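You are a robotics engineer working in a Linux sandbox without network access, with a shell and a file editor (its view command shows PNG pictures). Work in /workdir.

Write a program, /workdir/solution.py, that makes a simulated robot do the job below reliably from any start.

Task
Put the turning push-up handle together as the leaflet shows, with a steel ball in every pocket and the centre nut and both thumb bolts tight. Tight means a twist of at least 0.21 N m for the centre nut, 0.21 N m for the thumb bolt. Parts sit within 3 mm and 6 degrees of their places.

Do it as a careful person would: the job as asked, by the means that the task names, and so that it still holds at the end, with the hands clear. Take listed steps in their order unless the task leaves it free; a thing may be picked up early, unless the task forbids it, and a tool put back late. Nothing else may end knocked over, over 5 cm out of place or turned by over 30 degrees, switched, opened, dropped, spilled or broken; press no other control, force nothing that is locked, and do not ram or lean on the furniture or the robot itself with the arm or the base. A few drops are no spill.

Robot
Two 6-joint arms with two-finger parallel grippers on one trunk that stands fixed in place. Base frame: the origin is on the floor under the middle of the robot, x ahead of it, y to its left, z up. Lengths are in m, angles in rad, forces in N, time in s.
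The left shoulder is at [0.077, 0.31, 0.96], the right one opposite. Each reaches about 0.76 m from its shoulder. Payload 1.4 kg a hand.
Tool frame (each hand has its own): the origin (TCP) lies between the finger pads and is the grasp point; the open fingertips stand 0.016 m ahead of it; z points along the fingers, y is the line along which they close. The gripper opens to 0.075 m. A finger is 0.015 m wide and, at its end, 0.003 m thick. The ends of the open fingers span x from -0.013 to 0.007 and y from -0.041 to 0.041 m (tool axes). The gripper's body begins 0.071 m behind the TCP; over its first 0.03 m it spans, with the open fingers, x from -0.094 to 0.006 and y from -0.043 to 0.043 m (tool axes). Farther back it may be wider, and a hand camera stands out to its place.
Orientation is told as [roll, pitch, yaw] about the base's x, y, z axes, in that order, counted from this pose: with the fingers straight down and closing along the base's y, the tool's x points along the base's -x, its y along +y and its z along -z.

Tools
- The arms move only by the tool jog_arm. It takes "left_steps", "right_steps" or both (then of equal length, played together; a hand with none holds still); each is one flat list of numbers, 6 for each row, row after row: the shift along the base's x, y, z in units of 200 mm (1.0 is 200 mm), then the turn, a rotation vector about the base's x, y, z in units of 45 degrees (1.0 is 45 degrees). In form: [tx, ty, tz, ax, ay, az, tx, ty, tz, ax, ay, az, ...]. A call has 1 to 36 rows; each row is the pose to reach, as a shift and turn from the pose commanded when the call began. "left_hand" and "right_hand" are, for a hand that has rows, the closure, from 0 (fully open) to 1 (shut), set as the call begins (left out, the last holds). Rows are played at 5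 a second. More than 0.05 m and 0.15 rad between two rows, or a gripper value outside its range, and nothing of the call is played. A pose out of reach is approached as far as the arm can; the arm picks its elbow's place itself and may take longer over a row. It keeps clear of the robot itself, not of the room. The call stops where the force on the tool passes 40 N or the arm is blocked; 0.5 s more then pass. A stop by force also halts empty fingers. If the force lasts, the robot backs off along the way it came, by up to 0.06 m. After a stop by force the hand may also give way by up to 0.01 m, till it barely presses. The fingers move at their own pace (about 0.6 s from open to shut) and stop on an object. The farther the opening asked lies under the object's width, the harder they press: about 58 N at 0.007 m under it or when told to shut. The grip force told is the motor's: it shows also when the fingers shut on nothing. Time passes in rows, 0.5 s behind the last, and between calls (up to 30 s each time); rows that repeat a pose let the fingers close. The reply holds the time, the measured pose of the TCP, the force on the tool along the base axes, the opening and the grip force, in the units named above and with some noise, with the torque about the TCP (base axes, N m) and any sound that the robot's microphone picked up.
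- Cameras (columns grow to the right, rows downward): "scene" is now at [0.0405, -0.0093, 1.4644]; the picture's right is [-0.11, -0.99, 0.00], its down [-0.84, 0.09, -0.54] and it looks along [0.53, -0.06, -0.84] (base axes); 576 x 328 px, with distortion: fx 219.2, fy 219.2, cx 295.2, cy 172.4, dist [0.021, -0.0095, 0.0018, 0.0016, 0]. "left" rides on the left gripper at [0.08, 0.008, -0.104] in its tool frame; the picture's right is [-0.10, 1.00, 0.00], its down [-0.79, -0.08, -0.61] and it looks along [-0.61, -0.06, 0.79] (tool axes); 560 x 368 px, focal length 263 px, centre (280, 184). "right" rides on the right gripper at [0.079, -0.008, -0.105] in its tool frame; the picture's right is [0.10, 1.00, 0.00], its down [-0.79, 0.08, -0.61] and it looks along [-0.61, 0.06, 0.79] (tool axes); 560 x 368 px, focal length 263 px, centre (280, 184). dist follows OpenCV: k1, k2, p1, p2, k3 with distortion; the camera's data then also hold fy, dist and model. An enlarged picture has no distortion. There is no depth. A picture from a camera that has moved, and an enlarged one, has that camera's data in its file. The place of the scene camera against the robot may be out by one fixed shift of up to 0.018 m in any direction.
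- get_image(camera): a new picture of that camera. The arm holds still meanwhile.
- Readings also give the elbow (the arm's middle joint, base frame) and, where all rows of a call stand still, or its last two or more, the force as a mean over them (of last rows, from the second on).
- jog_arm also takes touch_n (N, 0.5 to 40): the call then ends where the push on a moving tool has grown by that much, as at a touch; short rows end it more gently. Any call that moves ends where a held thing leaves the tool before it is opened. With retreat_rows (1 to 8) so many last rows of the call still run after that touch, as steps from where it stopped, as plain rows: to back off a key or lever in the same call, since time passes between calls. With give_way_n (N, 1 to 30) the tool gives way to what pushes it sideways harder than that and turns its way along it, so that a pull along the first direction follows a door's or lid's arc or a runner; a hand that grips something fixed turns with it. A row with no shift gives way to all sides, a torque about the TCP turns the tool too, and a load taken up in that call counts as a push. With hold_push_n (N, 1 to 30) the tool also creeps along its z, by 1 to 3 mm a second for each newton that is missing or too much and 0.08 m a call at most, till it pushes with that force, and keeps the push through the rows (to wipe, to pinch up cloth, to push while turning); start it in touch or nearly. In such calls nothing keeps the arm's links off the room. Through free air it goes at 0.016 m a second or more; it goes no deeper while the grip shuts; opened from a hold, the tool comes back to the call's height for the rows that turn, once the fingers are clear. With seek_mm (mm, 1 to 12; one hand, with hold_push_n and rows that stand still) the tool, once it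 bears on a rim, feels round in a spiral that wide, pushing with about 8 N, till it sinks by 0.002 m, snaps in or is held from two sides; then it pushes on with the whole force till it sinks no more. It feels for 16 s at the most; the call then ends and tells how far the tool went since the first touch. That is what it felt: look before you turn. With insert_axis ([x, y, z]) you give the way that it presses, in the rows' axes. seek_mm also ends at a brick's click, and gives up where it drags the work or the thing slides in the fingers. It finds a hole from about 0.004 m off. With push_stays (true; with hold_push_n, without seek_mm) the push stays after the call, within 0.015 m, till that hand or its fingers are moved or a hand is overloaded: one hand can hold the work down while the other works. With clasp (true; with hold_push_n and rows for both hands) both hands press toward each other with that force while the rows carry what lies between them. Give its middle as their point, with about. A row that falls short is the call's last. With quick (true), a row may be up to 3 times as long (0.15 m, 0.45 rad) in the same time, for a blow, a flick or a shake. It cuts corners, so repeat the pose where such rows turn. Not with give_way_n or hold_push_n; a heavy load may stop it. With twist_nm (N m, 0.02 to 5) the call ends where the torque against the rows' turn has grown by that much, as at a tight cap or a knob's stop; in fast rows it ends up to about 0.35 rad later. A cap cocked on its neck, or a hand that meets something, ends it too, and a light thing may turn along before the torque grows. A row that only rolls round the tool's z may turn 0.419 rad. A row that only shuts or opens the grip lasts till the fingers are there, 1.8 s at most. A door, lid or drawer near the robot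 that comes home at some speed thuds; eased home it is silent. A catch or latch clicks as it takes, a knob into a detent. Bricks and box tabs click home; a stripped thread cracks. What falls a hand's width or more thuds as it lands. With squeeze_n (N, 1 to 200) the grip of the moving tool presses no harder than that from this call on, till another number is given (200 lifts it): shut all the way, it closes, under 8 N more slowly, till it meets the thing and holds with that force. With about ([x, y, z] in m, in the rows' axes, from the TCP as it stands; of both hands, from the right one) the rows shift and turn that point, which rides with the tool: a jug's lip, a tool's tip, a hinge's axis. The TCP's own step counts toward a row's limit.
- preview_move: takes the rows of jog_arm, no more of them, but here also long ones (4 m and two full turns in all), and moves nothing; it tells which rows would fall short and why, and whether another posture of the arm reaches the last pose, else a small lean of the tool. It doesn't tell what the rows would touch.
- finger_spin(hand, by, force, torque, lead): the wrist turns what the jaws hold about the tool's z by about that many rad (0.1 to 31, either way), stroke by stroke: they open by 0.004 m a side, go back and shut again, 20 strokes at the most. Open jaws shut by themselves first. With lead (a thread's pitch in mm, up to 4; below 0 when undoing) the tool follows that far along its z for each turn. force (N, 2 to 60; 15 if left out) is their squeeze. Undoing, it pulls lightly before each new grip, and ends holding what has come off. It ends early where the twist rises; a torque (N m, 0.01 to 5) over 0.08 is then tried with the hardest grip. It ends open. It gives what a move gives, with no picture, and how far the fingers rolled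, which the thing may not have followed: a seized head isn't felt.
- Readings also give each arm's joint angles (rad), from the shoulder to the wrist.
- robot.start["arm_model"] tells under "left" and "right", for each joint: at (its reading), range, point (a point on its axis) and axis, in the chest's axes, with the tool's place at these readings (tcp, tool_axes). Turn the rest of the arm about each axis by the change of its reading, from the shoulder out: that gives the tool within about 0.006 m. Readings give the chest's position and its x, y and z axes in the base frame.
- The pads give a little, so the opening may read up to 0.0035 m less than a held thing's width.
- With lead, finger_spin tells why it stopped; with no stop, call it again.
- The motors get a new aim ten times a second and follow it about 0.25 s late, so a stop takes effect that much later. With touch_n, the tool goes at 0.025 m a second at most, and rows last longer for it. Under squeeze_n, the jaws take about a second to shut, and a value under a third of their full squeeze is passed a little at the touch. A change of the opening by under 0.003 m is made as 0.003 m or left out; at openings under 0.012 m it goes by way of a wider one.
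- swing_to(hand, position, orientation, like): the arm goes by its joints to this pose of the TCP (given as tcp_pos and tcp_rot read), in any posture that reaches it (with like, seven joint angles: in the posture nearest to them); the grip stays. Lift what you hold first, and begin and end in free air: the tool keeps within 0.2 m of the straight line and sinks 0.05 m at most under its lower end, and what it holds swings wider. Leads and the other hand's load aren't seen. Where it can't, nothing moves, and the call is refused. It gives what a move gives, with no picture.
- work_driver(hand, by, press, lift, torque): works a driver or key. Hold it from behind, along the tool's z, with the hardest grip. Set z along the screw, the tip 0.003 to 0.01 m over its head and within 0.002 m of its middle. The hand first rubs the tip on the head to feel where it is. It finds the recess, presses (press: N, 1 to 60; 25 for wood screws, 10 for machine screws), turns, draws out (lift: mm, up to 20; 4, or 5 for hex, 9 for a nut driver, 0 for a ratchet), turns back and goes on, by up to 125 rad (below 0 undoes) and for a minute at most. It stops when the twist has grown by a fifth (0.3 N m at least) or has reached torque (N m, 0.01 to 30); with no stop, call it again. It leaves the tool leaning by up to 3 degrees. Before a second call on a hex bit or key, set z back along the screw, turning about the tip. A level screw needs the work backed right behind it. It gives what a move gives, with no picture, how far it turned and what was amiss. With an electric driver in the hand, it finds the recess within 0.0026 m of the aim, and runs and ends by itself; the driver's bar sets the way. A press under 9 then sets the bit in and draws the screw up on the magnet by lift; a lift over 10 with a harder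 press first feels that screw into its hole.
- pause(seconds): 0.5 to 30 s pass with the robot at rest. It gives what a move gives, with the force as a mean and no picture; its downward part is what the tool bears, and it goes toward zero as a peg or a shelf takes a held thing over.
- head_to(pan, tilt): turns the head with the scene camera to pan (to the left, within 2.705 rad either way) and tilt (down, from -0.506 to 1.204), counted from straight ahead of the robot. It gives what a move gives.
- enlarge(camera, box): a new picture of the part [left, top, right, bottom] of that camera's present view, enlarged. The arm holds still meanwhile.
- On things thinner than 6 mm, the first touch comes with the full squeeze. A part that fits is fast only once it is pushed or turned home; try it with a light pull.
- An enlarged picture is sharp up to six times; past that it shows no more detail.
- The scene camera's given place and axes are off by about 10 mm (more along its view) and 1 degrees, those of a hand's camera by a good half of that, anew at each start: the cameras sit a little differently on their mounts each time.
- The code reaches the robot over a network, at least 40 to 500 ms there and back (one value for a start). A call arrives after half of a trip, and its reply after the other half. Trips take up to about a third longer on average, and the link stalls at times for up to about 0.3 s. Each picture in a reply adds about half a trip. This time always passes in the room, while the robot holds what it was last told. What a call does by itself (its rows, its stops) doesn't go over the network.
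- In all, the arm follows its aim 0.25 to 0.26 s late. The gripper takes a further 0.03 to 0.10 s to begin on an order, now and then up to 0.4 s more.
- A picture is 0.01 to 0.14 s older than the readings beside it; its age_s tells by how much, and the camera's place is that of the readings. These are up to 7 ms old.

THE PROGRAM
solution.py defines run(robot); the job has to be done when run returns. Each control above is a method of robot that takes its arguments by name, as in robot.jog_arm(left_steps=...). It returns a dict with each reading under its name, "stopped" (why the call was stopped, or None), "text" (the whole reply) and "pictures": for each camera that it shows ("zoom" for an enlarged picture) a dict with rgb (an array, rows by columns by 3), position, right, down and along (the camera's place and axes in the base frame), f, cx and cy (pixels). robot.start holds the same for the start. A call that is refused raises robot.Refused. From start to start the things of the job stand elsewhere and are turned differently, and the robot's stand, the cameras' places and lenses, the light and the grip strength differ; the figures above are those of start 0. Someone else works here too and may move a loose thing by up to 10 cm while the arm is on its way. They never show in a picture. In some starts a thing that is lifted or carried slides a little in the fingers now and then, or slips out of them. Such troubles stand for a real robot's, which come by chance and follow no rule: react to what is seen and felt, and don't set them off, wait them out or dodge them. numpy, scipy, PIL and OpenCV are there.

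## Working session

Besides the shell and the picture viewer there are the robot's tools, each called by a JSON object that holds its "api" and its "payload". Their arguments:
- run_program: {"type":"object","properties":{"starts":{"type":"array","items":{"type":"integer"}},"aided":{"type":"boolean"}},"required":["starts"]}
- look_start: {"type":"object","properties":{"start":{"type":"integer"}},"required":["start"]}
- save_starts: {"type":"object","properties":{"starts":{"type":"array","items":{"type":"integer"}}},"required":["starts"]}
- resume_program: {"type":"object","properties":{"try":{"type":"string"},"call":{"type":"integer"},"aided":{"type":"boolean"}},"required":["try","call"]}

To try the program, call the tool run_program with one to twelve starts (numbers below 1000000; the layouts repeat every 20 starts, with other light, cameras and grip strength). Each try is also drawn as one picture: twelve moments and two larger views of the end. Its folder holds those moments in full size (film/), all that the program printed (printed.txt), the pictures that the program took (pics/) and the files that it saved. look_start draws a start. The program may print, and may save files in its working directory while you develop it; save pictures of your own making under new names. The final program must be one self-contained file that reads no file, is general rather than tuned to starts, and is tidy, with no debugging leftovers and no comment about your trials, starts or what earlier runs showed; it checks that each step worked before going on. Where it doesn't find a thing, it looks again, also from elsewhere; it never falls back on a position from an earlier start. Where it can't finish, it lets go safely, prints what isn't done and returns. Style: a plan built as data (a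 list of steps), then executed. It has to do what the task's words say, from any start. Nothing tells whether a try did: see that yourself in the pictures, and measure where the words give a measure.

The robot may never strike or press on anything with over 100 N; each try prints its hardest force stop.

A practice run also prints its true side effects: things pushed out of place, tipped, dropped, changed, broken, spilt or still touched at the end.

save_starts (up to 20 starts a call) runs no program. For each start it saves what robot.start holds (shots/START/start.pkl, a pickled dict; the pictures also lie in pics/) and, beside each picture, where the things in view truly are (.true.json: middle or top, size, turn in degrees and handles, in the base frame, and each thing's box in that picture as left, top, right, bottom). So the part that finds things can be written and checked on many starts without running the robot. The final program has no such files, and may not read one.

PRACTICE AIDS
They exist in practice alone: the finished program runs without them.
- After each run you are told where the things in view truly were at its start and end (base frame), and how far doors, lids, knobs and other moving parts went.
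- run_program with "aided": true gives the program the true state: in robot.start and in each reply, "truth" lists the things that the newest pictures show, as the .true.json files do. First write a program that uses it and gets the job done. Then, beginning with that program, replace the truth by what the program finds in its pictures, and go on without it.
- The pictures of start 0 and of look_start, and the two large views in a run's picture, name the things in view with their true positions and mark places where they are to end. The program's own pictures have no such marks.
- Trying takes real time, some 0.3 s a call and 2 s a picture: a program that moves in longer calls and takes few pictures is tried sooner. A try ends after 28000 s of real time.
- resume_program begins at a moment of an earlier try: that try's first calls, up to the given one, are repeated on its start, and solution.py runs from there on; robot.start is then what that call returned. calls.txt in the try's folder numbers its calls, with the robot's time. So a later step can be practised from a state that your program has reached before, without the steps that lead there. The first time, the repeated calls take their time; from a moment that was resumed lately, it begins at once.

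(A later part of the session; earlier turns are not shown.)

```bash
cd /workdir; cat src/a_geometry.py src/b_shapes.py src/c_parts.py
```

```text
"""Assembles the turning push-up handle: balls, bush, disc, nut, uprights, bar, bolts.

Parts are found with the head camera and measured by fitting edge models to the hand
cameras' pictures. The arms are calibrated on the handle's base at the start. The job
itself is the list PLAN at the end of this file.
"""
import functools
import itertools
from dataclasses import dataclass

import cv2
import numpy as np
from scipy import ndimage
from scipy.optimize import least_squares
from scipy.spatial import ConvexHull
from scipy.spatial.transform import Rotation

# ---------------------------------------------------------------- geometry

EX, EY, EZ = np.eye(3)
DEG = np.pi / 180
TABLE_Z = 0.74


class Trouble(Exception):
    """A step did not work."""


def unit(v):
    return v / (np.linalg.norm(v, axis=-1, keepdims=True) + 1e-12)


def norm(v):
    return float(np.linalg.norm(v))


def rot(v):
    """Rotation matrix of a rotation vector."""
    return cv2.Rodrigues(np.asarray(v, float))[0]


def rotvec(R):
    return Rotation.from_matrix(R).as_rotvec()


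def rx(a):
    return rot((a, 0, 0))


def ry(a):
    return rot((0, a, 0))


def rz(a):
    return rot((0, 0, a))


def pose(R=None, p=(0, 0, 0)):
    T = np.eye(4)
    if R is not None:
        T[:3, :3] = R
    T[:3, 3] = p
    return T


def inv(T):
    return pose(T[:3, :3].T, -T[:3, :3].T @ T[:3, 3])


def apply(T, P):
    return np.asarray(P, float) @ T[:3, :3].T + T[:3, 3]


def shifted(T, d):
    return pose(T[:3, :3], T[:3, 3] + d)


def turned(T, w, pivot):
    """T turned by the rotation vector w about a point."""
    R = rot(w)
    return pose(R @ T[:3, :3], pivot + R @ (T[:3, 3] - pivot))


def swing(a, b):
    """Shortest rotation vector that takes direction a to direction b."""
    axis = np.cross(a, b)
    return unit(axis) * np.arctan2(norm(axis), a @ b)


def offset(A, B):
    """Shift and turn that take pose A to pose B."""
    return np.r_[B[:3, 3] - A[:3, 3], rotvec(B[:3, :3] @ A[:3, :3].T)]


def moved(T, x):
    return pose(rot(x[3:]) @ T[:3, :3], T[:3, 3] + x[:3])


def heading(v):
    return float(np.arctan2(v[1], v[0]))


def wrap(a, period=2 * np.pi):
    return (a + period / 2) % period - period / 2


def tilt(T):
    return float(np.arccos(np.clip(T[2, 2], -1, 1)))


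def standing(xy, yaw=0.0, z=TABLE_Z):
    return pose(rz(yaw), (xy[0], xy[1], z))


# ---------------------------------------------------------------- arm kinematics

SIDE = {"left": 1, "right": -1}
DOWN = np.diag([-1.0, 1.0, -1.0])
UPPER_ARM, FOREARM, WRIST = 0.264, (0.245, 0.06), 0.074
HAND = np.array([-0.044, 0, -0.1663])
JOINT_LOW = np.array([-2.5, -1.536, -1.536, -3.107, -1.536, -2.059])
JOINT_HIGH = np.array([2.5, 2.059, 1.483, -0.035, 1.536, 2.059])


def shoulder(hand):
    return np.array([0.06, 0.3 * SIDE[hand], 0.96])


def links(hand, q):
    """Elbow, wrist pitch joint, wrist centre and tool pose at the joint angles q."""
    R = rz(q[0])
    p = shoulder(hand) + 0.02 * R[:, 0]
    points = []
    for angle, link in zip(q[1:4], ((0, 0, UPPER_ARM), (FOREARM[0], 0, FOREARM[1]), (0, 0, -WRIST))):
        R = R @ ry(angle)
        p = p + R @ link
        points.append(p)
    R = R @ rx(q[4]) @ rz(q[5])
    return np.array(points), pose(R @ DOWN, p + R @ HAND)


def forward(hand, q):
    return links(hand, q)[1]


def inverse(hand, T, stretch=False):
    """Joint angles for one tool pose or a stack of them; out of reach NaN, or the arm stretched toward it."""
    R = T[..., :3, :3] @ DOWN
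    w = T[..., :3, 3] - R @ HAND - shoulder(hand)
    pan = np.arctan2(w[..., 1], w[..., 0])
    c, s = np.cos(pan)[..., None], np.sin(pan)[..., None]
    ahead, across = c * R[..., 0, :] + s * R[..., 1, :], c * R[..., 1, :] - s * R[..., 0, :]
    pitch = np.arctan2(ahead[..., 2], R[..., 2, 2])
    x = np.hypot(w[..., 0], w[..., 1]) - 0.02 + WRIST * np.sin(pitch)
    z = w[..., 2] + WRIST * np.cos(pitch)
    fore = np.hypot(*FOREARM)
    cos_bend = (x * x + z * z - UPPER_ARM ** 2 - fore ** 2) / (2 * UPPER_ARM * fore)
    bend = np.where((abs(cos_bend) <= 1) | stretch, np.arccos(np.clip(cos_bend, -1, 1)), np.nan)
    lift = np.arctan2(x, z) - np.arctan2(fore * np.sin(bend), UPPER_ARM + fore * np.cos(bend))
    elbow = bend - np.arctan2(*FOREARM)
    return np.stack([pan, lift, elbow, pitch - lift - elbow, np.arcsin(np.clip(-across[..., 2], -1, 1)),
                     np.arctan2(across[..., 0], across[..., 1])], -1)


def slack(q):
    """How far the joints are from their ends and the elbow from being straight (rad)."""
    room = np.minimum(q - JOINT_LOW, JOINT_HIGH - q).min(-1)
    return np.nan_to_num(np.minimum(room, 0.5 * (q[..., 2] + np.arctan2(*FOREARM))), nan=-1.0)
# ---------------------------------------------------------------- edge models

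GRAIN = 0.0004


class Shape:
    """A part's edges, for fitting to pictures, and its solids, for what they hide."""

    def __init__(self):
        self.edges = np.zeros((0, 13))  # point, tangent, two face normals, outline-only flag
        self.flanks = []                # surfaces of revolution: frame, heights, radii
        self.tubes = []                 # x, y, inner and outer radius, bottom, top
        self.hulls = []                 # convex solids as half-spaces
        self.sphere = None

    def edge(self, P, tangent, n1, n2, outline_only=False):
        columns = [np.broadcast_to(c, P.shape) for c in (P, tangent, n1, n2)]
        self.edges = np.vstack([self.edges, np.c_[np.hstack(columns), np.full(len(P), outline_only)]])
        return self

    def line(self, a, b, n1=(0, 0, 0), n2=(0, 0, 0), outline_only=False):
        a, b = np.array(a, float), np.array(b, float)
        count = max(3, int(norm(b - a) / GRAIN))
        P = a + np.outer((np.arange(count) + 0.5) / count, b - a)
        return self.edge(P, unit(b - a), n1, n2, outline_only)

    def circle(self, x, y, z, r, face=1, wall=1, outline_only=False):
        """Rim between a flat face (up 1, down -1) and a wall (outer 1, inner -1)."""
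        a = np.linspace(0, 2 * np.pi, int(2 * np.pi * r / GRAIN), endpoint=False)
        out = np.c_[np.cos(a), np.sin(a), 0 * a]
        return self.edge((x, y, z) + r * out, np.cross(EZ, out), face * EZ, wall * out, outline_only)

    def flank(self, z, r, frame=np.eye(4)):
        heights = np.arange(z[0] + GRAIN, z[-1], GRAIN)
        self.flanks.append((frame, heights, np.interp(heights, z, r)))
        return self

    def tube(self, inner, outer, z0, z1, x=0.0, y=0.0, rims=True):
        self.tubes.append((x, y, inner, outer, z0, z1))
        if z1 - z0 > 0.0048:
            self.flank((z0 + 0.0005, z1 - 0.0005), (outer, outer), pose(p=(x, y, 0)))
        if rims:
            self.circle(x, y, z1, outer).circle(x, y, z0, outer, -1)
            if inner:
                self.circle(x, y, z1, inner, 1, -1).circle(x, y, z0, inner, -1, -1)
        return self

    def hull(self, points):
        self.hulls.append(np.unique(ConvexHull(points).equations.round(7), axis=0))
        return self

    def box(self, low, high):
        span = np.array([low, high], float)
        for i, j, k in ((0, 1, 2), (1, 2, 0), (2, 0, 1)):
            for s, t in itertools.product((0, 1), repeat=2):
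                a = np.zeros(3)
                a[i], a[j], a[k] = span[0, i], span[s, j], span[t, k]
                self.line(a, a + np.eye(3)[i] * (span[1, i] - span[0, i]),
                          np.eye(3)[j] * (2 * s - 1), np.eye(3)[k] * (2 * t - 1))
        return self.hull(list(itertools.product(*span.T)))

    def star(self, radius, lobe, z0, z1):
        """Six-lobed knob with a lobe along x."""
        def outline(count):
            a = np.linspace(0, 2 * np.pi, count, endpoint=False)
            P = (radius + lobe * np.cos(6 * a))[:, None] * np.c_[np.cos(a), np.sin(a), 0 * a]
            return P, unit(np.roll(P, -1, 0) - np.roll(P, 1, 0))
        P, along = outline(216)
        self.edge(P + z1 * EZ, along, EZ, np.cross(along, EZ))
        self.edge(P + z0 * EZ, along, -EZ, np.cross(along, EZ))
        P, _ = outline(72)
        faces = np.cross(unit(np.roll(P, -1, 0) - P), EZ)
        for i in np.flatnonzero((np.arange(72) + 2) % 12 < 5):
            self.line(P[i] + (z0 + 0.001) * EZ, P[i] + (z1 - 0.001) * EZ, faces[i - 1], faces[i], True)
        self.tubes.append((0, 0, 0, radius - lobe, z0, z1))
        return self

    def join(self, other, place):
        """Adds another upright shape, shifted to a place."""
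        T = pose(p=place)
        self.edges = np.vstack([self.edges, other.edges + np.r_[place, np.zeros(10)]])
        self.flanks += [(T @ frame, z, r) for frame, z, r in other.flanks]
        self.tubes += [tuple(np.add(tube, (*place[:2], 0, 0, place[2], place[2]))) for tube in other.tubes]
        return self

    def outline(self, eye, spacing):
        """Points and tangents of the edges turned to an eye, about `spacing` apart."""
        stride = max(1, int(round(spacing / GRAIN)))
        E = self.edges[::stride]
        sight = eye - E[:, :3]
        front1, front2 = (sight * E[:, 6:9]).sum(1) >= 0, (sight * E[:, 9:12]).sum(1) >= 0
        E = E[np.where(E[:, 12] > 0, front1 != front2, front1 | front2)]
        points, tangents = [E[:, :3]], [E[:, 3:6]]
        for frame, z, r in self.flanks:
            e = apply(inv(frame), eye)
            slope, z, r = np.gradient(r, z)[::stride], z[::stride], r[::stride]
            cosine = (r + slope * (e[2] - z)) / max(np.hypot(e[0], e[1]), 1e-6)
            slope, z, r, cosine = (v[abs(cosine) < 0.98] for v in (slope, z, r, cosine))
            for side in (1, -1):
                a = heading(e) + side * np.arccos(cosine)
                points.append(apply(frame, np.c_[r * np.cos(a), r * np.sin(a), z]))
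                tangents.append(np.c_[slope * np.cos(a), slope * np.sin(a), 1 + 0 * a] @ frame[:3, :3].T)
        if self.sphere:
            sight, share = unit(eye), self.sphere / norm(eye)
            a = np.linspace(0, 2 * np.pi, max(24, 126 // stride), endpoint=False)
            out = np.c_[np.cos(a), np.sin(a), 0 * a] @ rot(swing(EZ, sight)).T
            points.append(self.sphere * (share * sight + np.sqrt(max(1 - share ** 2, 0)) * out))
            tangents.append(np.cross(sight, out))
        return np.vstack(points), np.vstack(tangents)

    def hides(self, eye, P, skin=0.0002):
        """Which of the points lie behind this part, seen from the eye."""
        reach = np.linalg.norm(P - eye, axis=1)
        D = (P - eye) / reach[:, None] + 1e-9
        hidden = np.zeros(len(P), bool)
        flat = D[:, 0] ** 2 + D[:, 1] ** 2
        for x, y, inner, outer, z0, z1 in self.tubes:
            ox, oy = eye[0] - x, eye[1] - y
            t0, t1 = (z0 + skin - eye[2]) / D[:, 2], (z1 - skin - eye[2]) / D[:, 2]
            mid = -(ox * D[:, 0] + oy * D[:, 1]) / flat
            half = np.sqrt(np.maximum(mid * mid - (ox * ox + oy * oy - (outer - skin) ** 2) / flat, 0))
            near = np.maximum(np.maximum(np.minimum(t0, t1), mid - half), 0)
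            far = np.minimum(np.minimum(np.maximum(t0, t1), mid + half), reach)
            through = far > near
            if inner:
                widest = np.maximum(*(np.hypot(ox + t * D[:, 0], oy + t * D[:, 1]) for t in (near, far)))
                through &= widest > inner + skin
            hidden |= through
        for planes in self.hulls:
            rate = D @ planes[:, :3].T + 1e-12
            t = -(planes[:, :3] @ eye + planes[:, 3] + skin) / rate
            near, far = np.where(rate < 0, t, 0).max(1), np.where(rate > 0, t, 9).min(1)
            hidden |= np.maximum(near, 0) < np.minimum(far, reach)
        if self.sphere:
            t = np.clip(-D @ eye, 0, reach)
            hidden |= np.linalg.norm(eye + t[:, None] * D, axis=1) < self.sphere - skin
        return hidden
# ---------------------------------------------------------------- the parts

POCKETS = [0.052 * rz(k * np.pi / 3)[:, 0] for k in range(6)]
PLATE_TOP, STUD_STEP, STUD_TOP = 0.012, 0.038, 0.054
BALL_RADIUS = 0.008
SOCKET_X, SOCKET_FLOOR, SOCKET_TOP = 0.055, 0.017, 0.0255
SHOULDER, SPIGOT_TOP = 0.055, 0.061
BAR_HALF = 0.0077
BOLT_SHANK, BOLT_LENGTH = 0.0753, 0.091
ALONG_X = pose(ry(np.pi / 2))


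@dataclass(eq=False)
class Kind:
    name: str
    shape: Shape
    solids: list        # frame, half sizes and whether it is a cylinder along z
    height: float       # of its middle over its origin
    radius: float       # of a sphere round it
    fold: int           # its symmetry about z, 0 for a round part
    clear: float = 0.5  # the share of its edges that a true fit finds


def cylinder(r, z0, z1, x=0.0, y=0.0, frame=np.eye(4)):
    return frame @ pose(p=(x, y, (z0 + z1) / 2)), np.array([r, r, (z1 - z0) / 2]), True


def brick(low, high):
    return pose(p=np.add(low, high) / 2), np.subtract(high, low) / 2, False


def base_kind():
    shape = Shape().tube(0, 0.0797, 0.0023, 0.011)
    for x, y, _ in POCKETS:
        shape.tube(0.0085, 0.0123, PLATE_TOP, 0.0166, x, y)
    shape.tube(0, 0.0059, PLATE_TOP, STUD_STEP, rims=False).circle(0, 0, STUD_STEP, 0.0059)
    shape.tube(0, 0.004, STUD_STEP, STUD_TOP, rims=False).circle(0, 0, STUD_TOP, 0.003)
    solids = [cylinder(0.08, 0, PLATE_TOP), cylinder(0.006, 0, STUD_TOP)]
    return Kind("base", shape, solids + [cylinder(0.0123, 0, 0.0166, x, y) for x, y, _ in POCKETS], 0.012, 0.082, 6)


def ball_kind():
    shape = Shape()
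    shape.sphere = 0.0079
    return Kind("ball", shape, [cylinder(BALL_RADIUS, -BALL_RADIUS, BALL_RADIUS)], 0, 0.008, 0, 0.35)


def disc_kind():
    shape, solids = Shape().tube(0.01055, 0.074, 0, 0.008), [cylinder(0.074, 0, 0.008)]
    for x in (SOCKET_X, -SOCKET_X):
        shape.tube(0, 0.0159, 0.008, SOCKET_FLOOR, x, rims=False)
        shape.tube(0.0116, 0.0159, SOCKET_FLOOR, SOCKET_TOP, x, rims=False)
        shape.circle(x, 0, SOCKET_TOP, 0.0159).circle(x, 0, SOCKET_TOP, 0.0116, 1, -1).circle(x, 0, 0.008, 0.0159, -1)
        shape.circle(x, 0, SOCKET_FLOOR, 0.0032, 1, -1).circle(x, 0, SOCKET_FLOOR, 0.0116, -1, -1)
        solids.append(cylinder(0.016, 0, SOCKET_TOP, x))
    return Kind("disc", shape, solids, 0.01, 0.076, 2, 0.4)


def bar_kind():
    x = np.linspace(-0.0402, 0.0402, 21)
    r = 0.0148 + 0.0013 * np.cos(x / 0.0402 * np.pi / 2)
    shape, solids = Shape().flank(x[1:-1], r[1:-1], ALONG_X), [cylinder(0.0163, -0.04, 0.04, frame=ALONG_X)]
    shape.hull([rx(a) @ (u, v, 0) for u, v in zip(x[::5], r[::5]) for a in np.arange(16) * np.pi / 8])
    for side in (1, -1):
        ends = sorted((side * 0.0402, side * 0.0698))
        low, high = (ends[0], -0.0129, -BAR_HALF), (ends[1], 0.0129, BAR_HALF)
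        shape.box(low, high)
        for face in (1, -1):
            shape.circle(side * SOCKET_X, 0, face * BAR_HALF, 0.0068, face, 0.0)
        solids.append(brick(low, high))
    return Kind("bar", shape, solids, 0, 0.072, 2)


def bolt_kind():
    shape = Shape().star(0.01375, 0.0008, 0.0794, BOLT_LENGTH).tube(0, 0.0103, BOLT_SHANK, 0.0794)
    shape.tube(0, 0.0028, 0.002, BOLT_SHANK, rims=False).circle(0, 0, 0.0004, 0.0015, -1)
    solids = [cylinder(0.003, 0, BOLT_SHANK), cylinder(0.0145, 0.079, BOLT_LENGTH), cylinder(0.0103, 0.075, 0.08)]
    return Kind("bolt", shape, solids, BOLT_LENGTH / 2, 0.049, 6, 0.45)


def fixture_kind(name, boxes, rings=()):
    shape = Shape()
    for low, high in boxes:
        shape.box(low, high)
    for x, y in rings:
        shape.tube(0.0083, 0.011, 0.008, 0.011, x, y)
    solids = [brick(*box) for box in boxes] + [cylinder(0.011, 0, 0.011, x, y) for x, y in rings]
    return Kind(name, shape, solids, boxes[-1][1][2] / 2, norm(boxes[0][1]), 2, 0.4)


BASE, BALL, DISC, BAR, BOLT = base_kind(), ball_kind(), disc_kind(), bar_kind(), bolt_kind()
BUSH = Kind("bush", Shape().tube(0.0065, 0.0099, 0, 0.026), [cylinder(0.01, 0, 0.026)], 0.013, 0.017, 0, 0.6)
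NUT = Kind("nut", Shape().star(0.01468, 0.0009, 0.0058, 0.0166).circle(0, 0, 0.0166, 0.004, 1, -1),
           [cylinder(0.0155, 0, 0.0166)], 0.0083, 0.018, 6)
UPRIGHT = Kind("upright", Shape().tube(0, 0.0108, 0, SHOULDER).tube(0.00365, 0.0061, SHOULDER, SPIGOT_TOP),
               [cylinder(0.011, 0, SHOULDER), cylinder(0.006, 0, SPIGOT_TOP)], 0.0305, 0.033, 0, 0.4)
TRAY_RINGS = list(itertools.product((-0.036, 0, 0.036), (-0.02, 0.02)))
TRAY = fixture_kind("tray", [((-0.057, -0.041, 0), (0.057, 0.041, 0.008))], TRAY_RINGS)
REST = fixture_kind("rest", [((-0.075, -0.02, 0), (0.075, 0.02, 0.003)),
                             ((-0.072, -0.016, 0.003), (-0.044, 0.016, 0.014)),
                             ((0.044, -0.016, 0.003), (0.072, 0.016, 0.014))])
BLOCK = fixture_kind("block", [((-0.055, -0.018, 0), (0.055, 0.018, 0.045))])
BLOCK.shape.circle(0.035, 0, 0.045, 0.0037, 1, 0).circle(-0.035, 0, 0.045, 0.0037, 1, 0)


@dataclass(eq=False)
class Thing:
    kind: Kind
    pose: np.ndarray    # None while a hand holds it

    @property
    def middle(self):
        return apply(self.pose, self.kind.height * EZ)

    @property
    def axis(self):
        return self.pose[:3, 0 if self.kind is BAR else 2]

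    def solids(self):
        return [(self.pose @ frame, half, is_round) for frame, half, is_round in self.kind.solids]


@functools.cache
def skin(kind):
    """Points on a part's surface."""
    points = []
    for frame, half, is_round in kind.solids:
        count = 16 if half[0] > 0.03 else 6
        ring = [rz(a)[:2, 0] for a in np.arange(count) * 2 * np.pi / count] if is_round else \
            list(itertools.product((-1, 1), repeat=2))
        heights = np.linspace(-1, 1, 2 + int(half[2] / 0.012))
        points += [apply(frame, half * (x, y, z)) for x, y in ring for z in heights]
    return np.array(points)


def distance_to(solids, P):
    """Signed distance of points from the nearest of the solids."""
    flat = P.reshape(-1, 3).astype(np.float32)
    best = np.full(len(flat), 1.0, np.float32)
    low, high = flat.min(0, initial=9), flat.max(0, initial=-9)
    for T, half, is_round in solids:
        if norm(np.clip(T[:3, 3], low, high) - T[:3, 3]) > norm(half) + 0.12:
            continue
        Q = abs((flat - T[:3, 3].astype(np.float32)) @ T[:3, :3].astype(np.float32))
        a, b, c = (Q[:, k] - np.float32(half[k]) for k in range(3))
        if is_round:
            a, b = np.hypot(Q[:, 0], Q[:, 1]) - np.float32(half[0]), np.float32(-1)
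        outside = np.sqrt(np.maximum(a, 0) ** 2 + np.maximum(b, 0) ** 2 + np.maximum(c, 0) ** 2)
        np.minimum(best, outside + np.minimum(np.maximum(np.maximum(a, b), c), 0), out=best)
    return best.reshape(P.shape[:-1])


# ---------------------------------------------------------------- the gripper

FULL_GAP = 0.075
FINGER_FRONT = 0.0066
FINGER = np.array([(0.016, -0.005, 0.003), (0.008, -0.012, 0.0042), (0.0, -0.0195, 0.0057),    # z, back edge's x
                   (-0.01, -0.028, 0.0075), (-0.021, -0.038, 0.012), (-0.0325, -0.049, 0.017),  # and thickness
                   (-0.045, -0.07, 0.022), (-0.058, -0.094, 0.026)])


def finger_points(gap, side):
    return np.array([(x, side * (gap / 2 + y), z) for z, back, thick in FINGER
                     for x in np.linspace(back, FINGER_FRONT, 3 if z > -0.03 else 5) for y in (0, thick)])


@functools.lru_cache(64)
def finger_shape(gap):
    """The fingers' solids, and those of their edges that the hand's camera sees sharply."""
    lines = [((0.0067, 0.00303, 0.0145), (0.0067, 0.00707, -0.008)),
             ((0.00693, 0.00866, -0.014), (0.00693, 0.01668, -0.033)),
             ((-0.0053, -0.00008, 0.0155), (-0.02961, 0.00065, -0.0115)),
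             ((0.0056, -0.00008, 0.016), (-0.0038, -0.00008, 0.016)),
             ((0.0066, 0, 0.016), (0.0066, 0.0018, 0.016))]
    edges, solids = Shape(), Shape()
    for side in (1, -1):
        for line in lines:
            edges.line(*(np.array(line) + (0, gap / 2, 0)) * (1, side, 1))
        points = finger_points(gap, side)
        solids.hull(points[points[:, 2] > -0.015]).hull(points[points[:, 2] < -0.005])
    return edges, solids


def hand_spheres(gap):
    """Centres (tool frame) and radii that cover the fingers, the gripper's body and its camera."""
    fingers = np.vstack([finger_points(gap, side) for side in (1, -1)])
    body = [(x, y, z, 0.02) for x in (-0.076, -0.044, -0.012) for y in (-0.03, 0, 0.03) for z in (-0.088, -0.12)]
    camera = [(0.083, 0, -0.121, 0.02), (0.077, 0, -0.107, 0.014), (0.055, 0, -0.125, 0.02), (0.025, 0, -0.13, 0.02)]
    return np.vstack([np.c_[fingers, np.zeros(len(fingers))], body, camera, [(-0.044, 0, -0.155, 0.05)]])
```

```bash
cd /workdir; cat src/d_fit.py src/e_arm.py src/f_room.py
```

```text
# ---------------------------------------------------------------- pictures and model fitting

class View:
    """One picture with its camera's pose and the things known to stand in its way."""

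    def __init__(self, picture, camera=None, screens=()):
        self.rgb = np.ascontiguousarray(picture["rgb"][..., :3])
        self.f, self.centre = picture["f"], np.array([picture["cx"], picture["cy"]]) - 0.5
        self.size = np.array(self.rgb.shape[1::-1])
        U, _, V = np.linalg.svd(np.c_[picture["right"], picture["down"], picture["along"]])
        self.told = pose(U @ V, picture["position"])
        self.camera = self.told if camera is None else camera
        self.screens = list(screens)
        self.tones = cv2.GaussianBlur(np.log(self.rgb.astype(np.float32) + 20), (0, 0), 0.8)
        self._slopes = None

    def pixels(self, P):
        Q = apply(inv(self.camera), P)
        return self.f * Q[..., :2] / np.maximum(Q[..., 2:], 1e-3) + self.centre

    def rays(self, uv):
        xy = (np.asarray(uv, float) - self.centre) / self.f
        return unit(np.concatenate([xy, np.ones_like(xy[..., :1])], -1)) @ self.camera[:3, :3].T

    def on_level(self, uv, z):
        rays, eye = self.rays(uv), self.camera[:3, 3]
        return eye + rays * (z - eye[2]) / np.minimum(rays[..., 2:], -1e-3)

    def scale(self, point):
        """Pixels to the metre at a point."""
        return self.f / norm(point - self.camera[:3, 3])

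    def crop(self, point, span):
        """The part of the picture within `span` of a point."""
        middle, half = self.pixels(point), span * self.scale(point)
        (x0, y0), (x1, y1) = np.clip([middle - half, middle + half], (0, 0), self.size - 12).astype(int)
        right, down, along, position = self.camera[:3].T
        return View(dict(rgb=self.rgb[y0:y1 + 12, x0:x1 + 12], f=self.f, cx=self.centre[0] + 0.5 - x0,
                         cy=self.centre[1] + 0.5 - y0, right=right, down=down, along=along, position=position),
                    screens=self.screens)

    def shows(self, P, screens=(), border=4):
        uv = self.pixels(P)
        shown = ((uv > border) & (uv < self.size - 1 - border)).all(1)
        for shape, T in self.screens + list(screens):
            if shown.any():
                local = inv(T)
                shown[shown] = ~shape.hides(apply(local, self.camera[:3, 3]), apply(local, P[shown]), -0.0006)
        return shown

    def trace(self, shape, T, screens=(), spacing=5):
        """Points, pixels and pixel normals of the edges that a part at T should show."""
        eye = apply(inv(T), self.camera[:3, 3])
        P, along = shape.outline(eye, spacing / self.scale(T[:3, 3]))
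        free = ~shape.hides(eye, P)
        P, along = apply(T, P[free]), along[free] @ T[:3, :3].T
        shown = self.shows(P, screens)
        P, uv = P[shown], self.pixels(P[shown])
        along = unit(self.pixels(P + 1e-4 * along[shown]) - uv)
        return P, uv, np.c_[along[:, 1], -along[:, 0]]

    def colours(self, uv, image=None):
        uv = np.asarray(uv, np.float32)
        return cv2.remap(self.tones if image is None else image, uv[..., 0], uv[..., 1],
                         cv2.INTER_LINEAR, borderMode=cv2.BORDER_REPLICATE)

    def find_edges(self, uv, normal, spread):
        """Distance along each normal to the likeliest edge, and how clear that edge is."""
        reach = int(min(3 * spread + 2, 40))
        steps, along = np.arange(-reach - 1, reach + 2), np.c_[-normal[:, 1], normal[:, 0]]
        line = sum(self.colours((uv + t * along)[:, None] + steps[:, None] * normal[:, None])
                   for t in (-1.5, 0, 1.5))
        slope = np.linalg.norm(line[:, 2:] - line[:, :-2], axis=2) / 6
        inner = slope[:, 1:-1]
        peaks = np.where((inner >= slope[:, 2:]) & (inner > slope[:, :-2]), inner, 0)
        best = (peaks / (peaks + 0.06) * np.exp(-0.5 * (steps[2:-2] / (1.5 * spread)) ** 2)).argmax(1)
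        rows = np.arange(len(uv))
        a, b, c = (slope[rows, best + k] for k in range(3))
        distance = steps[2:-2][best] + np.clip(0.5 * (a - c) / np.minimum(a - 2 * b + c, -1e-6), -0.5, 0.5)
        return distance, np.where(peaks[rows, best] > 0, b * b / (b * b + 0.025 ** 2), 0)

    def slopes(self):
        """Edge strength in eight directions."""
        if self._slopes is None:
            gx, gy = (cv2.Sobel(self.tones, cv2.CV_32F, k, 1 - k, scale=1 / 8) for k in (1, 0))
            xx, xy, yy = (gx * gx).sum(2), (gx * gy).sum(2), (gy * gy).sum(2)
            strength = [np.sqrt(np.maximum(c * c * xx + 2 * c * s * xy + s * s * yy, 0))
                        for c, s in ((float(np.cos(a)), float(np.sin(a))) for a in np.arange(8) * np.pi / 8)]
            clear = [np.maximum(strength[k] - strength[k - 4], 0) for k in range(8)]
            self._slopes = [cv2.GaussianBlur(g / (g + 0.04), (0, 0), 1.5) for g in clear]
        return self._slopes

    def best_shift(self, uv, normal, reach):
        """The shift in the picture that lays these edges best on the picture's, and its score."""
        bins = np.round(np.arctan2(normal[:, 1], normal[:, 0]) / (np.pi / 8)).astype(int) % 8
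        padded = [cv2.copyMakeBorder(g, reach, reach, reach, reach, cv2.BORDER_CONSTANT) for g in self.slopes()]
        score = np.zeros((2 * reach + 1,) * 2, np.float32)
        for (x, y), k in zip(np.round(uv).astype(int), bins):
            score += padded[k][y:y + 2 * reach + 1, x:x + 2 * reach + 1]
        y, x = np.unravel_index(score.argmax(), score.shape)
        return np.array([x - reach, y - reach]), float(score.max()) / max(len(uv), 1)


@dataclass
class Fit:
    pose: np.ndarray
    quality: float                  # share of the expected edges that were found in place
    count: int                      # edge points that were expected
    weight: np.ndarray = None       # information about the shift and turn


def belief(shift, turn, axes=np.eye(3)):
    """Information matrix from the spreads of a shift and a turn along given axes."""
    A = np.kron(np.eye(2), axes)
    spreads = np.r_[np.broadcast_to(shift, 3), np.broadcast_to(turn, 3)]
    return A @ np.diag(spreads ** -2.0) @ A.T


def fit(views, shape, T, prior, anchor=None, screens=(), spreads=(6, 4, 3, 2, 1.5, 1, 1)):
    """Moves a part's pose till its edges lie on the pictures', held to `anchor` by `prior`."""
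    anchor = T if anchor is None else anchor
    shapes = shape if isinstance(shape, list) else [shape] * len(views)
    for spread in spreads:
        rates, distances, weights = [], [], []
        for view, model in zip(views, shapes):
            P, uv, normal = view.trace(model, T, screens)
            if len(P):
                distance, weight = view.find_edges(uv, normal, spread)
                rate = np.stack([((view.pixels(P + 1e-5 * e) - uv) * normal).sum(1) for e in np.eye(3)], 1) / 1e-5
                rates.append(np.c_[rate, np.cross(P - T[:3, 3], rate)])
                distances.append(distance)
                weights.append(weight)
        if sum(map(len, rates)) < 8:
            return Fit(T, 0.0, 0, np.zeros((6, 6)))
        J, distance, weight = np.vstack(rates), np.concatenate(distances), np.concatenate(weights)
        x, pull = np.zeros(6), prior @ offset(T, anchor)
        for _ in range(4):
            trust = weight / (1 + ((distance - J @ x) / spread) ** 2) ** 2 / (4 * spread ** 2)
            H = J.T @ (J * trust[:, None])
            x = np.linalg.solve(H + prior, J.T @ (trust * distance) + pull)
        T = moved(T, x)
    found = weight * (abs(distance - J @ x) < 1.5)
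    return Fit(T, float(found.mean()), len(found), H)


def slide(view, shape, T, reach, screens=(), level=True):
    """Shifts a part by up to `reach`, on its level or across the view, to where its edges show."""
    P, uv, normal = view.trace(shape, T, screens)
    if len(P) < 8:
        return T, 0.0
    middle = P.mean(0)
    shift, score = view.best_shift(uv, normal, int(np.clip(reach * view.scale(middle), 2, 150)))
    uv, eye = view.pixels(middle) + shift, view.camera[:3, 3]
    place = view.on_level(uv, middle[2]) if level else eye + view.rays(uv) * norm(middle - eye)
    return shifted(T, place - middle), score


def best_fit(views, shape, T, prior, screens=(), tries=16, enough=0.86):
    """Fits from T and from poses drawn round it, since an edge model can settle on the wrong edges."""
    chance, spread = np.random.default_rng(0), np.linalg.cholesky(np.linalg.inv(prior))
    best = fit(views, shape, T, prior, screens=screens)
    for attempt in range(tries):
        if best.quality > enough:
            break
        start = moved(best.pose if attempt % 2 else T, spread @ chance.normal(0, 0.8, 6))
        best = max(best, fit(views, shape, start, prior, T, screens), key=lambda found: found.quality)
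    return best
# ---------------------------------------------------------------- one arm

ROW_SHIFT, ROW_TURN = 0.2, np.pi / 4
SETTLE = 4      # rows that stand still, for the soft joints to catch up
JOINT_STIFFNESS = np.array([80.0, 80.0, 80.0, 10.0, 10.0, 10.0])
ERROR_SPREADS = np.r_[np.array([0.5, 0.7, 0.7, 1.8, 2.0, 2.0]) * DEG, [0.006] * 3, 0.5 * DEG, 0.7 * DEG, 0.01 * DEG,
                      [0.007] * 3, [0.5 * DEG] * 3]


def spaced(A, B, step=0.03, turn=0.12):
    """Poses along the straight way from A to B, without A."""
    x = offset(A, B)
    count = int(max(1, np.ceil(norm(x[:3]) / step), np.ceil(norm(x[3:]) / turn)))
    return [moved(A, x * (k + 1) / count) for k in range(count)]


class Arm:
    """Moves one hand and takes its pictures, all in true poses, with the arm's errors allowed for."""

    def __init__(self, robot, hand):
        self.robot, self.hand = robot, hand
        self.load, self.grip, self.way, self.origin = None, None, None, None
        self.note(robot.start)
        self.aim = self.read
        first = View(robot.start["pictures"][hand])
        self.told_mount, self.f, self.frame = inv(self.read) @ first.told, first.f, first.size
        self.assume(np.zeros(18))

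    def note(self, reply):
        R = Rotation.from_euler("xyz", reply[f"{self.hand}_tcp_rot"]).as_matrix()
        self.read = pose(R @ DOWN, reply[f"{self.hand}_tcp_pos"])
        self.gap = reply[f"{self.hand}_finger_gap"]
        self.force = np.array(reply[f"{self.hand}_ft_force"])
        self.torque = np.array(reply[f"{self.hand}_ft_torque"])

    def assume(self, errors):
        """Takes these errors as true: joint zeros, then shift and turn of the shoulder and of the camera."""
        self.errors = errors
        self.stand = shifted(turned(np.eye(4), errors[9:12], shoulder(self.hand)), errors[6:9])
        self.mount = moved(self.told_mount, errors[12:])

    def nudge(self, shift):
        """Takes the arm to stand elsewhere by this much, till the errors are assumed again."""
        self.stand = shifted(self.stand, shift)

    def at(self, q):
        """The tool's true pose at the joint readings q."""
        return self.stand @ forward(self.hand, q + self.errors[:6])

    def joints(self, T, stretch=False):
        """The joint readings at which the tool truly has the pose (or poses) T."""
        return inverse(self.hand, inv(self.stand) @ T, stretch) - self.errors[:6]

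    def true(self, read):
        return self.at(inverse(self.hand, read, True))

    @property
    def tool(self):
        return self.true(self.read)

    @property
    def goal(self):
        return self.true(self.aim)

    @property
    def held(self):
        return self.tool @ self.grip

    def play(self, joints, **options):
        """Runs through rows of joint readings; tells whether a twist that was watched for ended them."""
        return self.play_poses([forward(self.hand, q) for q in joints], **options)

    def play_poses(self, poses, **options):
        poses = [T for A, B in zip([self.aim] + poses, poses) for T in spaced(A, B, 0.048, 0.145)]
        for first in range(0, len(poses), 36):
            rows = poses[first:first + 36]
            steps = [offset(self.aim, T) / np.repeat((ROW_SHIFT, ROW_TURN), 3) for T in rows]
            reply = self.robot.jog_arm(**{f"{self.hand}_steps": np.ravel(steps).round(6).tolist()}, **options)
            self.note(reply)
            short = "out of reach" in reply["text"]
            if short or reply["stopped"]: note("   !", reply["stopped"], brief(reply["text"]))  # DEV
            if "is now the measured one" in reply["text"]:
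                self.aim = self.read
            elif reply["stopped"] or short:
                way = [T for A, B in zip([self.aim] + rows, rows) for T in [A] + spaced(A, B, 0.0005, 0.005)]
                self.aim = min(way, key=lambda T: norm(offset(T, self.read) * (1, 1, 1, 0.1, 0.1, 0.1)))
            else:
                self.aim = rows[-1]
            if reply["stopped"] and "twist_nm" in options:
                return True
            if reply["stopped"] or short and norm(offset(self.aim, poses[-1])[:3]) > 0.015:
                raise Trouble(f"the {self.hand} arm didn't get through a move ({reply['stopped'] or 'out of reach'})")
        return False

    def follow(self, poses, **options):
        return self.play(self.joints(np.array(poses), True), **options)

    def line(self, T, step=0.02, **options):
        return self.follow(spaced(self.goal, T, step) + [T] * SETTLE, **options)

    def sweep(self, waypoints, step=0.035):
        """Moves by the joints through the waypoints, easing in and out."""
        points, rows = [inverse(self.hand, self.aim, True)] + list(waypoints), []
            way = [forward(self.hand, q) for q in np.linspace(a, b, 13)]
            pace = np.max([(norm(x[:3]) / step, norm(x[3:]) / 0.125) for x in map(offset, way, way[1:])])
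            count = max(1, int(np.ceil(12 * pace)))
            shares = np.cumsum(np.r_[0.4, np.ones(count), 0.4])
            rows += [a + (b - a) * share / shares[-1] for share in shares]
        return self.play(rows + rows[-1:] * SETTLE)

    def open_to(self, gap, rows=1, **options):
        self.play_poses([self.aim] * rows, **{f"{self.hand}_hand": float(np.clip(1 - gap / FULL_GAP, 0, 1))}, **options)

    def glide(self, T, step=0.0012, **options):
        """Moves slowly by what the tool lacks of the pose T, which takes up the lag of the joints."""
        poses = spaced(self.goal, moved(self.goal, offset(self.tool, T)), step, 0.03)
        return self.follow(poses + poses[-1:], **options)

    def come_to(self, T, back=EZ, stops=(0.008, 0.003, 0.0), tolerance=0.001):
        """Comes to a pose from behind it without ever backing up, which the joints' friction would spoil."""
        for distance in stops:
            if (self.tool - T)[:3, 3] @ back > distance + 0.001:
                self.glide(shifted(T, distance * back))
        for _ in range(3):
            miss = (self.tool - T)[:3, 3]
            along = miss @ back
            if along < tolerance and norm(miss - along * back) < tolerance:
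                break
            self.glide(shifted(T, min(along, 0) * back))

    def lag(self):
        """How far the joints trail what they were told."""
        return inverse(self.hand, self.aim, True) - inverse(self.hand, self.read, True)

    def bearing(self, T, force, point, twist=0.0):
        """Joint aims with which the tool, held up at the pose T, presses with a force at a point."""
        q = self.joints(T, True)
        rates = np.array([offset(self.at(q), self.at(q + 1e-5 * e)) for e in np.eye(6)]) / 1e-5
        return q + rates @ np.r_[force, np.cross(point - T[:3, 3], force) + twist * EZ] / JOINT_STIFFNESS

    def press(self, T, force, point, rows=4):
        self.play([self.bearing(T, -force * EZ, point)] * rows)

    def relax(self):
        """Takes the push off, where the tool is."""
        self.play_poses(spaced(self.aim, shifted(self.read, 0.002 * EZ), 0.02) + [shifted(self.read, 0.002 * EZ)])

    def back_off(self, distance, back=EZ):
        """Draws the tool back by a distance, or as far as it can go."""
        poses = spaced(self.goal, shifted(self.goal, distance * back), 0.012)
        reached = np.cumprod(slack(self.joints(np.array(poses))) > 0.01).sum()
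        if reached:
            self.follow(poses[:reached] + [poses[reached - 1]] * SETTLE)

    def view(self, points, margin):
        """An enlarged picture that shows the points and a margin round them."""
        Q = apply(inv(self.tool @ self.mount), np.reshape(points, (-1, 3)))
        uv, border = self.f * Q[:, :2] / Q[:, 2:] + self.frame / 2, self.f * margin / Q[:, 2].mean()
        low, high = np.clip([uv.min(0) - border, uv.max(0) + border], 0, self.frame)
        size = self.frame * np.clip(((high - low) / self.frame).max(), 1 / 6, 1)
        corner = np.clip((low + high - size) / 2, 0, self.frame - size)
        reply = self.robot.enlarge(camera=self.hand, box=np.r_[corner, corner + size].round(2).tolist())
        view = View(reply["pictures"]["zoom"])
        self.read = view.read = view.told @ inv(self.told_mount)
        view.camera, view.screens = self.tool @ self.mount, [(finger_shape(self.gap)[1], self.tool)]
        if self.load:
            view.screens.append((self.load.kind.shape, self.held))
        return view
# ---------------------------------------------------------------- keeping clear

def tool_turn(yaw, pitch=0.0, lean=0.0):
    """Fingers down, pitched toward the camera's side, leaned about the tool's x and turned about the vertical."""
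    return rz(yaw) @ ry(-pitch) @ rx(lean) @ DOWN


def stack(turns, place, tool_point=(0, 0, 0)):
    """Tool poses with these orientations that put a point of the tool at a place."""
    T = np.tile(np.eye(4), (len(turns), 1, 1))
    T[:, :3, :3] = turns
    T[:, :3, 3] = place - T[:, :3, :3] @ np.asarray(tool_point, float)
    return T


def all_shifted(T, d):
    T = T.copy()
    T[..., :3, 3] += d
    return T


LOOKING_TURNS = np.array([tool_turn(yaw * DEG, pitch * DEG, lean * DEG) for yaw in range(-180, 180, 20)
                          for pitch in (-30, -15, 0, 15, 30) for lean in (-30, -15, 0, 15, 30)])


class Room:
    """What stands where, and ways for the arms between it."""

    def __init__(self):
        self.things, self.furniture = [], []
        self.chance = np.random.default_rng(0)

    def solids(self, ignore=()):
        return self.furniture + [s for t in self.things if t not in ignore and t.pose is not None for s in t.solids()]

    def screens(self, thing, ignore=()):
        """The things that may hide some of this one."""
        return [(t.kind.shape, t.pose) for t in self.things if t is not thing and t not in ignore and t.pose is not None
                and norm(t.middle - thing.middle) < t.kind.radius + thing.kind.radius + 0.06]

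    def clearance(self, arm, tools, gap, ignore=(), load=None, grip=None, floor=TABLE_Z):
        """For each tool pose, how far the fingers and the load stay from other things; the rest of the hand
        and the wrist count as a little larger than they are."""
        spheres = hand_spheres(gap)
        spheres[:, 3] += 0.006 * (spheres[:, 3] > 0)
        if load is not None:
            points = apply(grip, skin(load.kind))
            spheres = np.vstack([spheres, np.c_[points, np.zeros(len(points))]])
        P = np.einsum("nij,kj->nki", tools[:, :3, :3], spheres[:, :3]) + tools[:, None, :3, 3]
        q = arm.joints(tools, True)
        pitch = q[:, 1:4].sum(1)
        wrist = P[:, len(hand_spheres(gap)) - 1] + 0.085 * np.c_[np.sin(pitch) * np.cos(q[:, 0]),
                                                                 np.sin(pitch) * np.sin(q[:, 0]), np.cos(pitch)]
        P, radii = np.concatenate([P, wrist[:, None]], 1), np.r_[spheres[:, 3], 0.07]
        gaps = np.minimum(distance_to(self.solids(ignore), P), P[..., 2] - floor)
        return (gaps - radii).min(1)

    def route(self, arm, end, margin=0.025):
        """Joint waypoints from where the arm is to the joint readings `end`, clear of everything."""
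        start = inverse(arm.hand, arm.aim, True)
        ends = [arm.at(start), arm.at(end)]
        at_ends = self.clearance(arm, np.array(ends), arm.gap, load=arm.load, grip=arm.grip)

        def worst(points):
            lack = -1.0
                count = norm(arm.at(a)[:3, 3] - arm.at(b)[:3, 3]) / 0.012 + abs(a - b).max() / 0.12
                tools = np.array([arm.at(q) for q in np.linspace(a, b, int(np.clip(count, 3, 70)))])
                needed = np.min([gap - 0.002 + 0.2 * np.linalg.norm(tools[:, :3, 3] - T[:3, 3], axis=1)
                                 for gap, T in zip(at_ends, ends)], 0)
                gaps = self.clearance(arm, tools, arm.gap, load=arm.load, grip=arm.grip)
                lack = max(lack, (np.minimum(needed, margin) - gaps).max())
            return lack

        def raised(q, rise):
            for back in (0, 0.3, 0.7, 1.2):
                T = arm.at(q)
                inward = unit((shoulder(arm.hand) - T[:3, 3]) * (1, 1, 0))
                up = arm.joints(shifted(T, rise * (EZ + back * inward)))
                if slack(up) > 0.01:
                    return up
            return q - (0, 2 * rise, 0, 0, 0, 0)

        routes = [[start, end]] + [[start, raised(start, rise), raised(end, rise), end] for rise in (0.04, 0.08, 0.13)]
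        for points in routes:
            if worst(points) <= 0:
                return points[1:]
        for _ in range(30):
            rise = self.chance.uniform(0.03, 0.15)
            middle = arm.joints(pose(tool_turn(*self.chance.normal(0, (0.6, 0.2, 0.2))), np.r_[
                shoulder(arm.hand)[:2] + self.chance.uniform((0.18, -0.25), (0.38, 0.25)), 0.93 + rise]))
            points = [start, raised(start, rise), middle, raised(end, rise), end]
            if slack(middle) > 0.05 and worst(points) <= 0:
                return points[1:]
        lack, best = min((worst(points), k) for k, points in enumerate(routes))
        if lack > 0.6 * margin:
            raise Trouble(f"the {arm.hand} arm has no free way")
        return routes[best][1:]

    def travel(self, arm, T):
        arm.sweep(self.route(arm, arm.joints(T, True)), 0.025 if arm.load else 0.04)

    def vantages(self, arm, point, ahead, margin=0.02):
        """Free tool poses from which the hand's camera sees a point, `ahead` of the fingers."""
        tools = stack(LOOKING_TURNS, point, (0, 0, ahead))
        tools = tools[slack(arm.joints(tools)) > 0.1]
        if len(tools):
            tools = tools[self.clearance(arm, tools, arm.gap, load=arm.load, grip=arm.grip) > margin]
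        return tools
```

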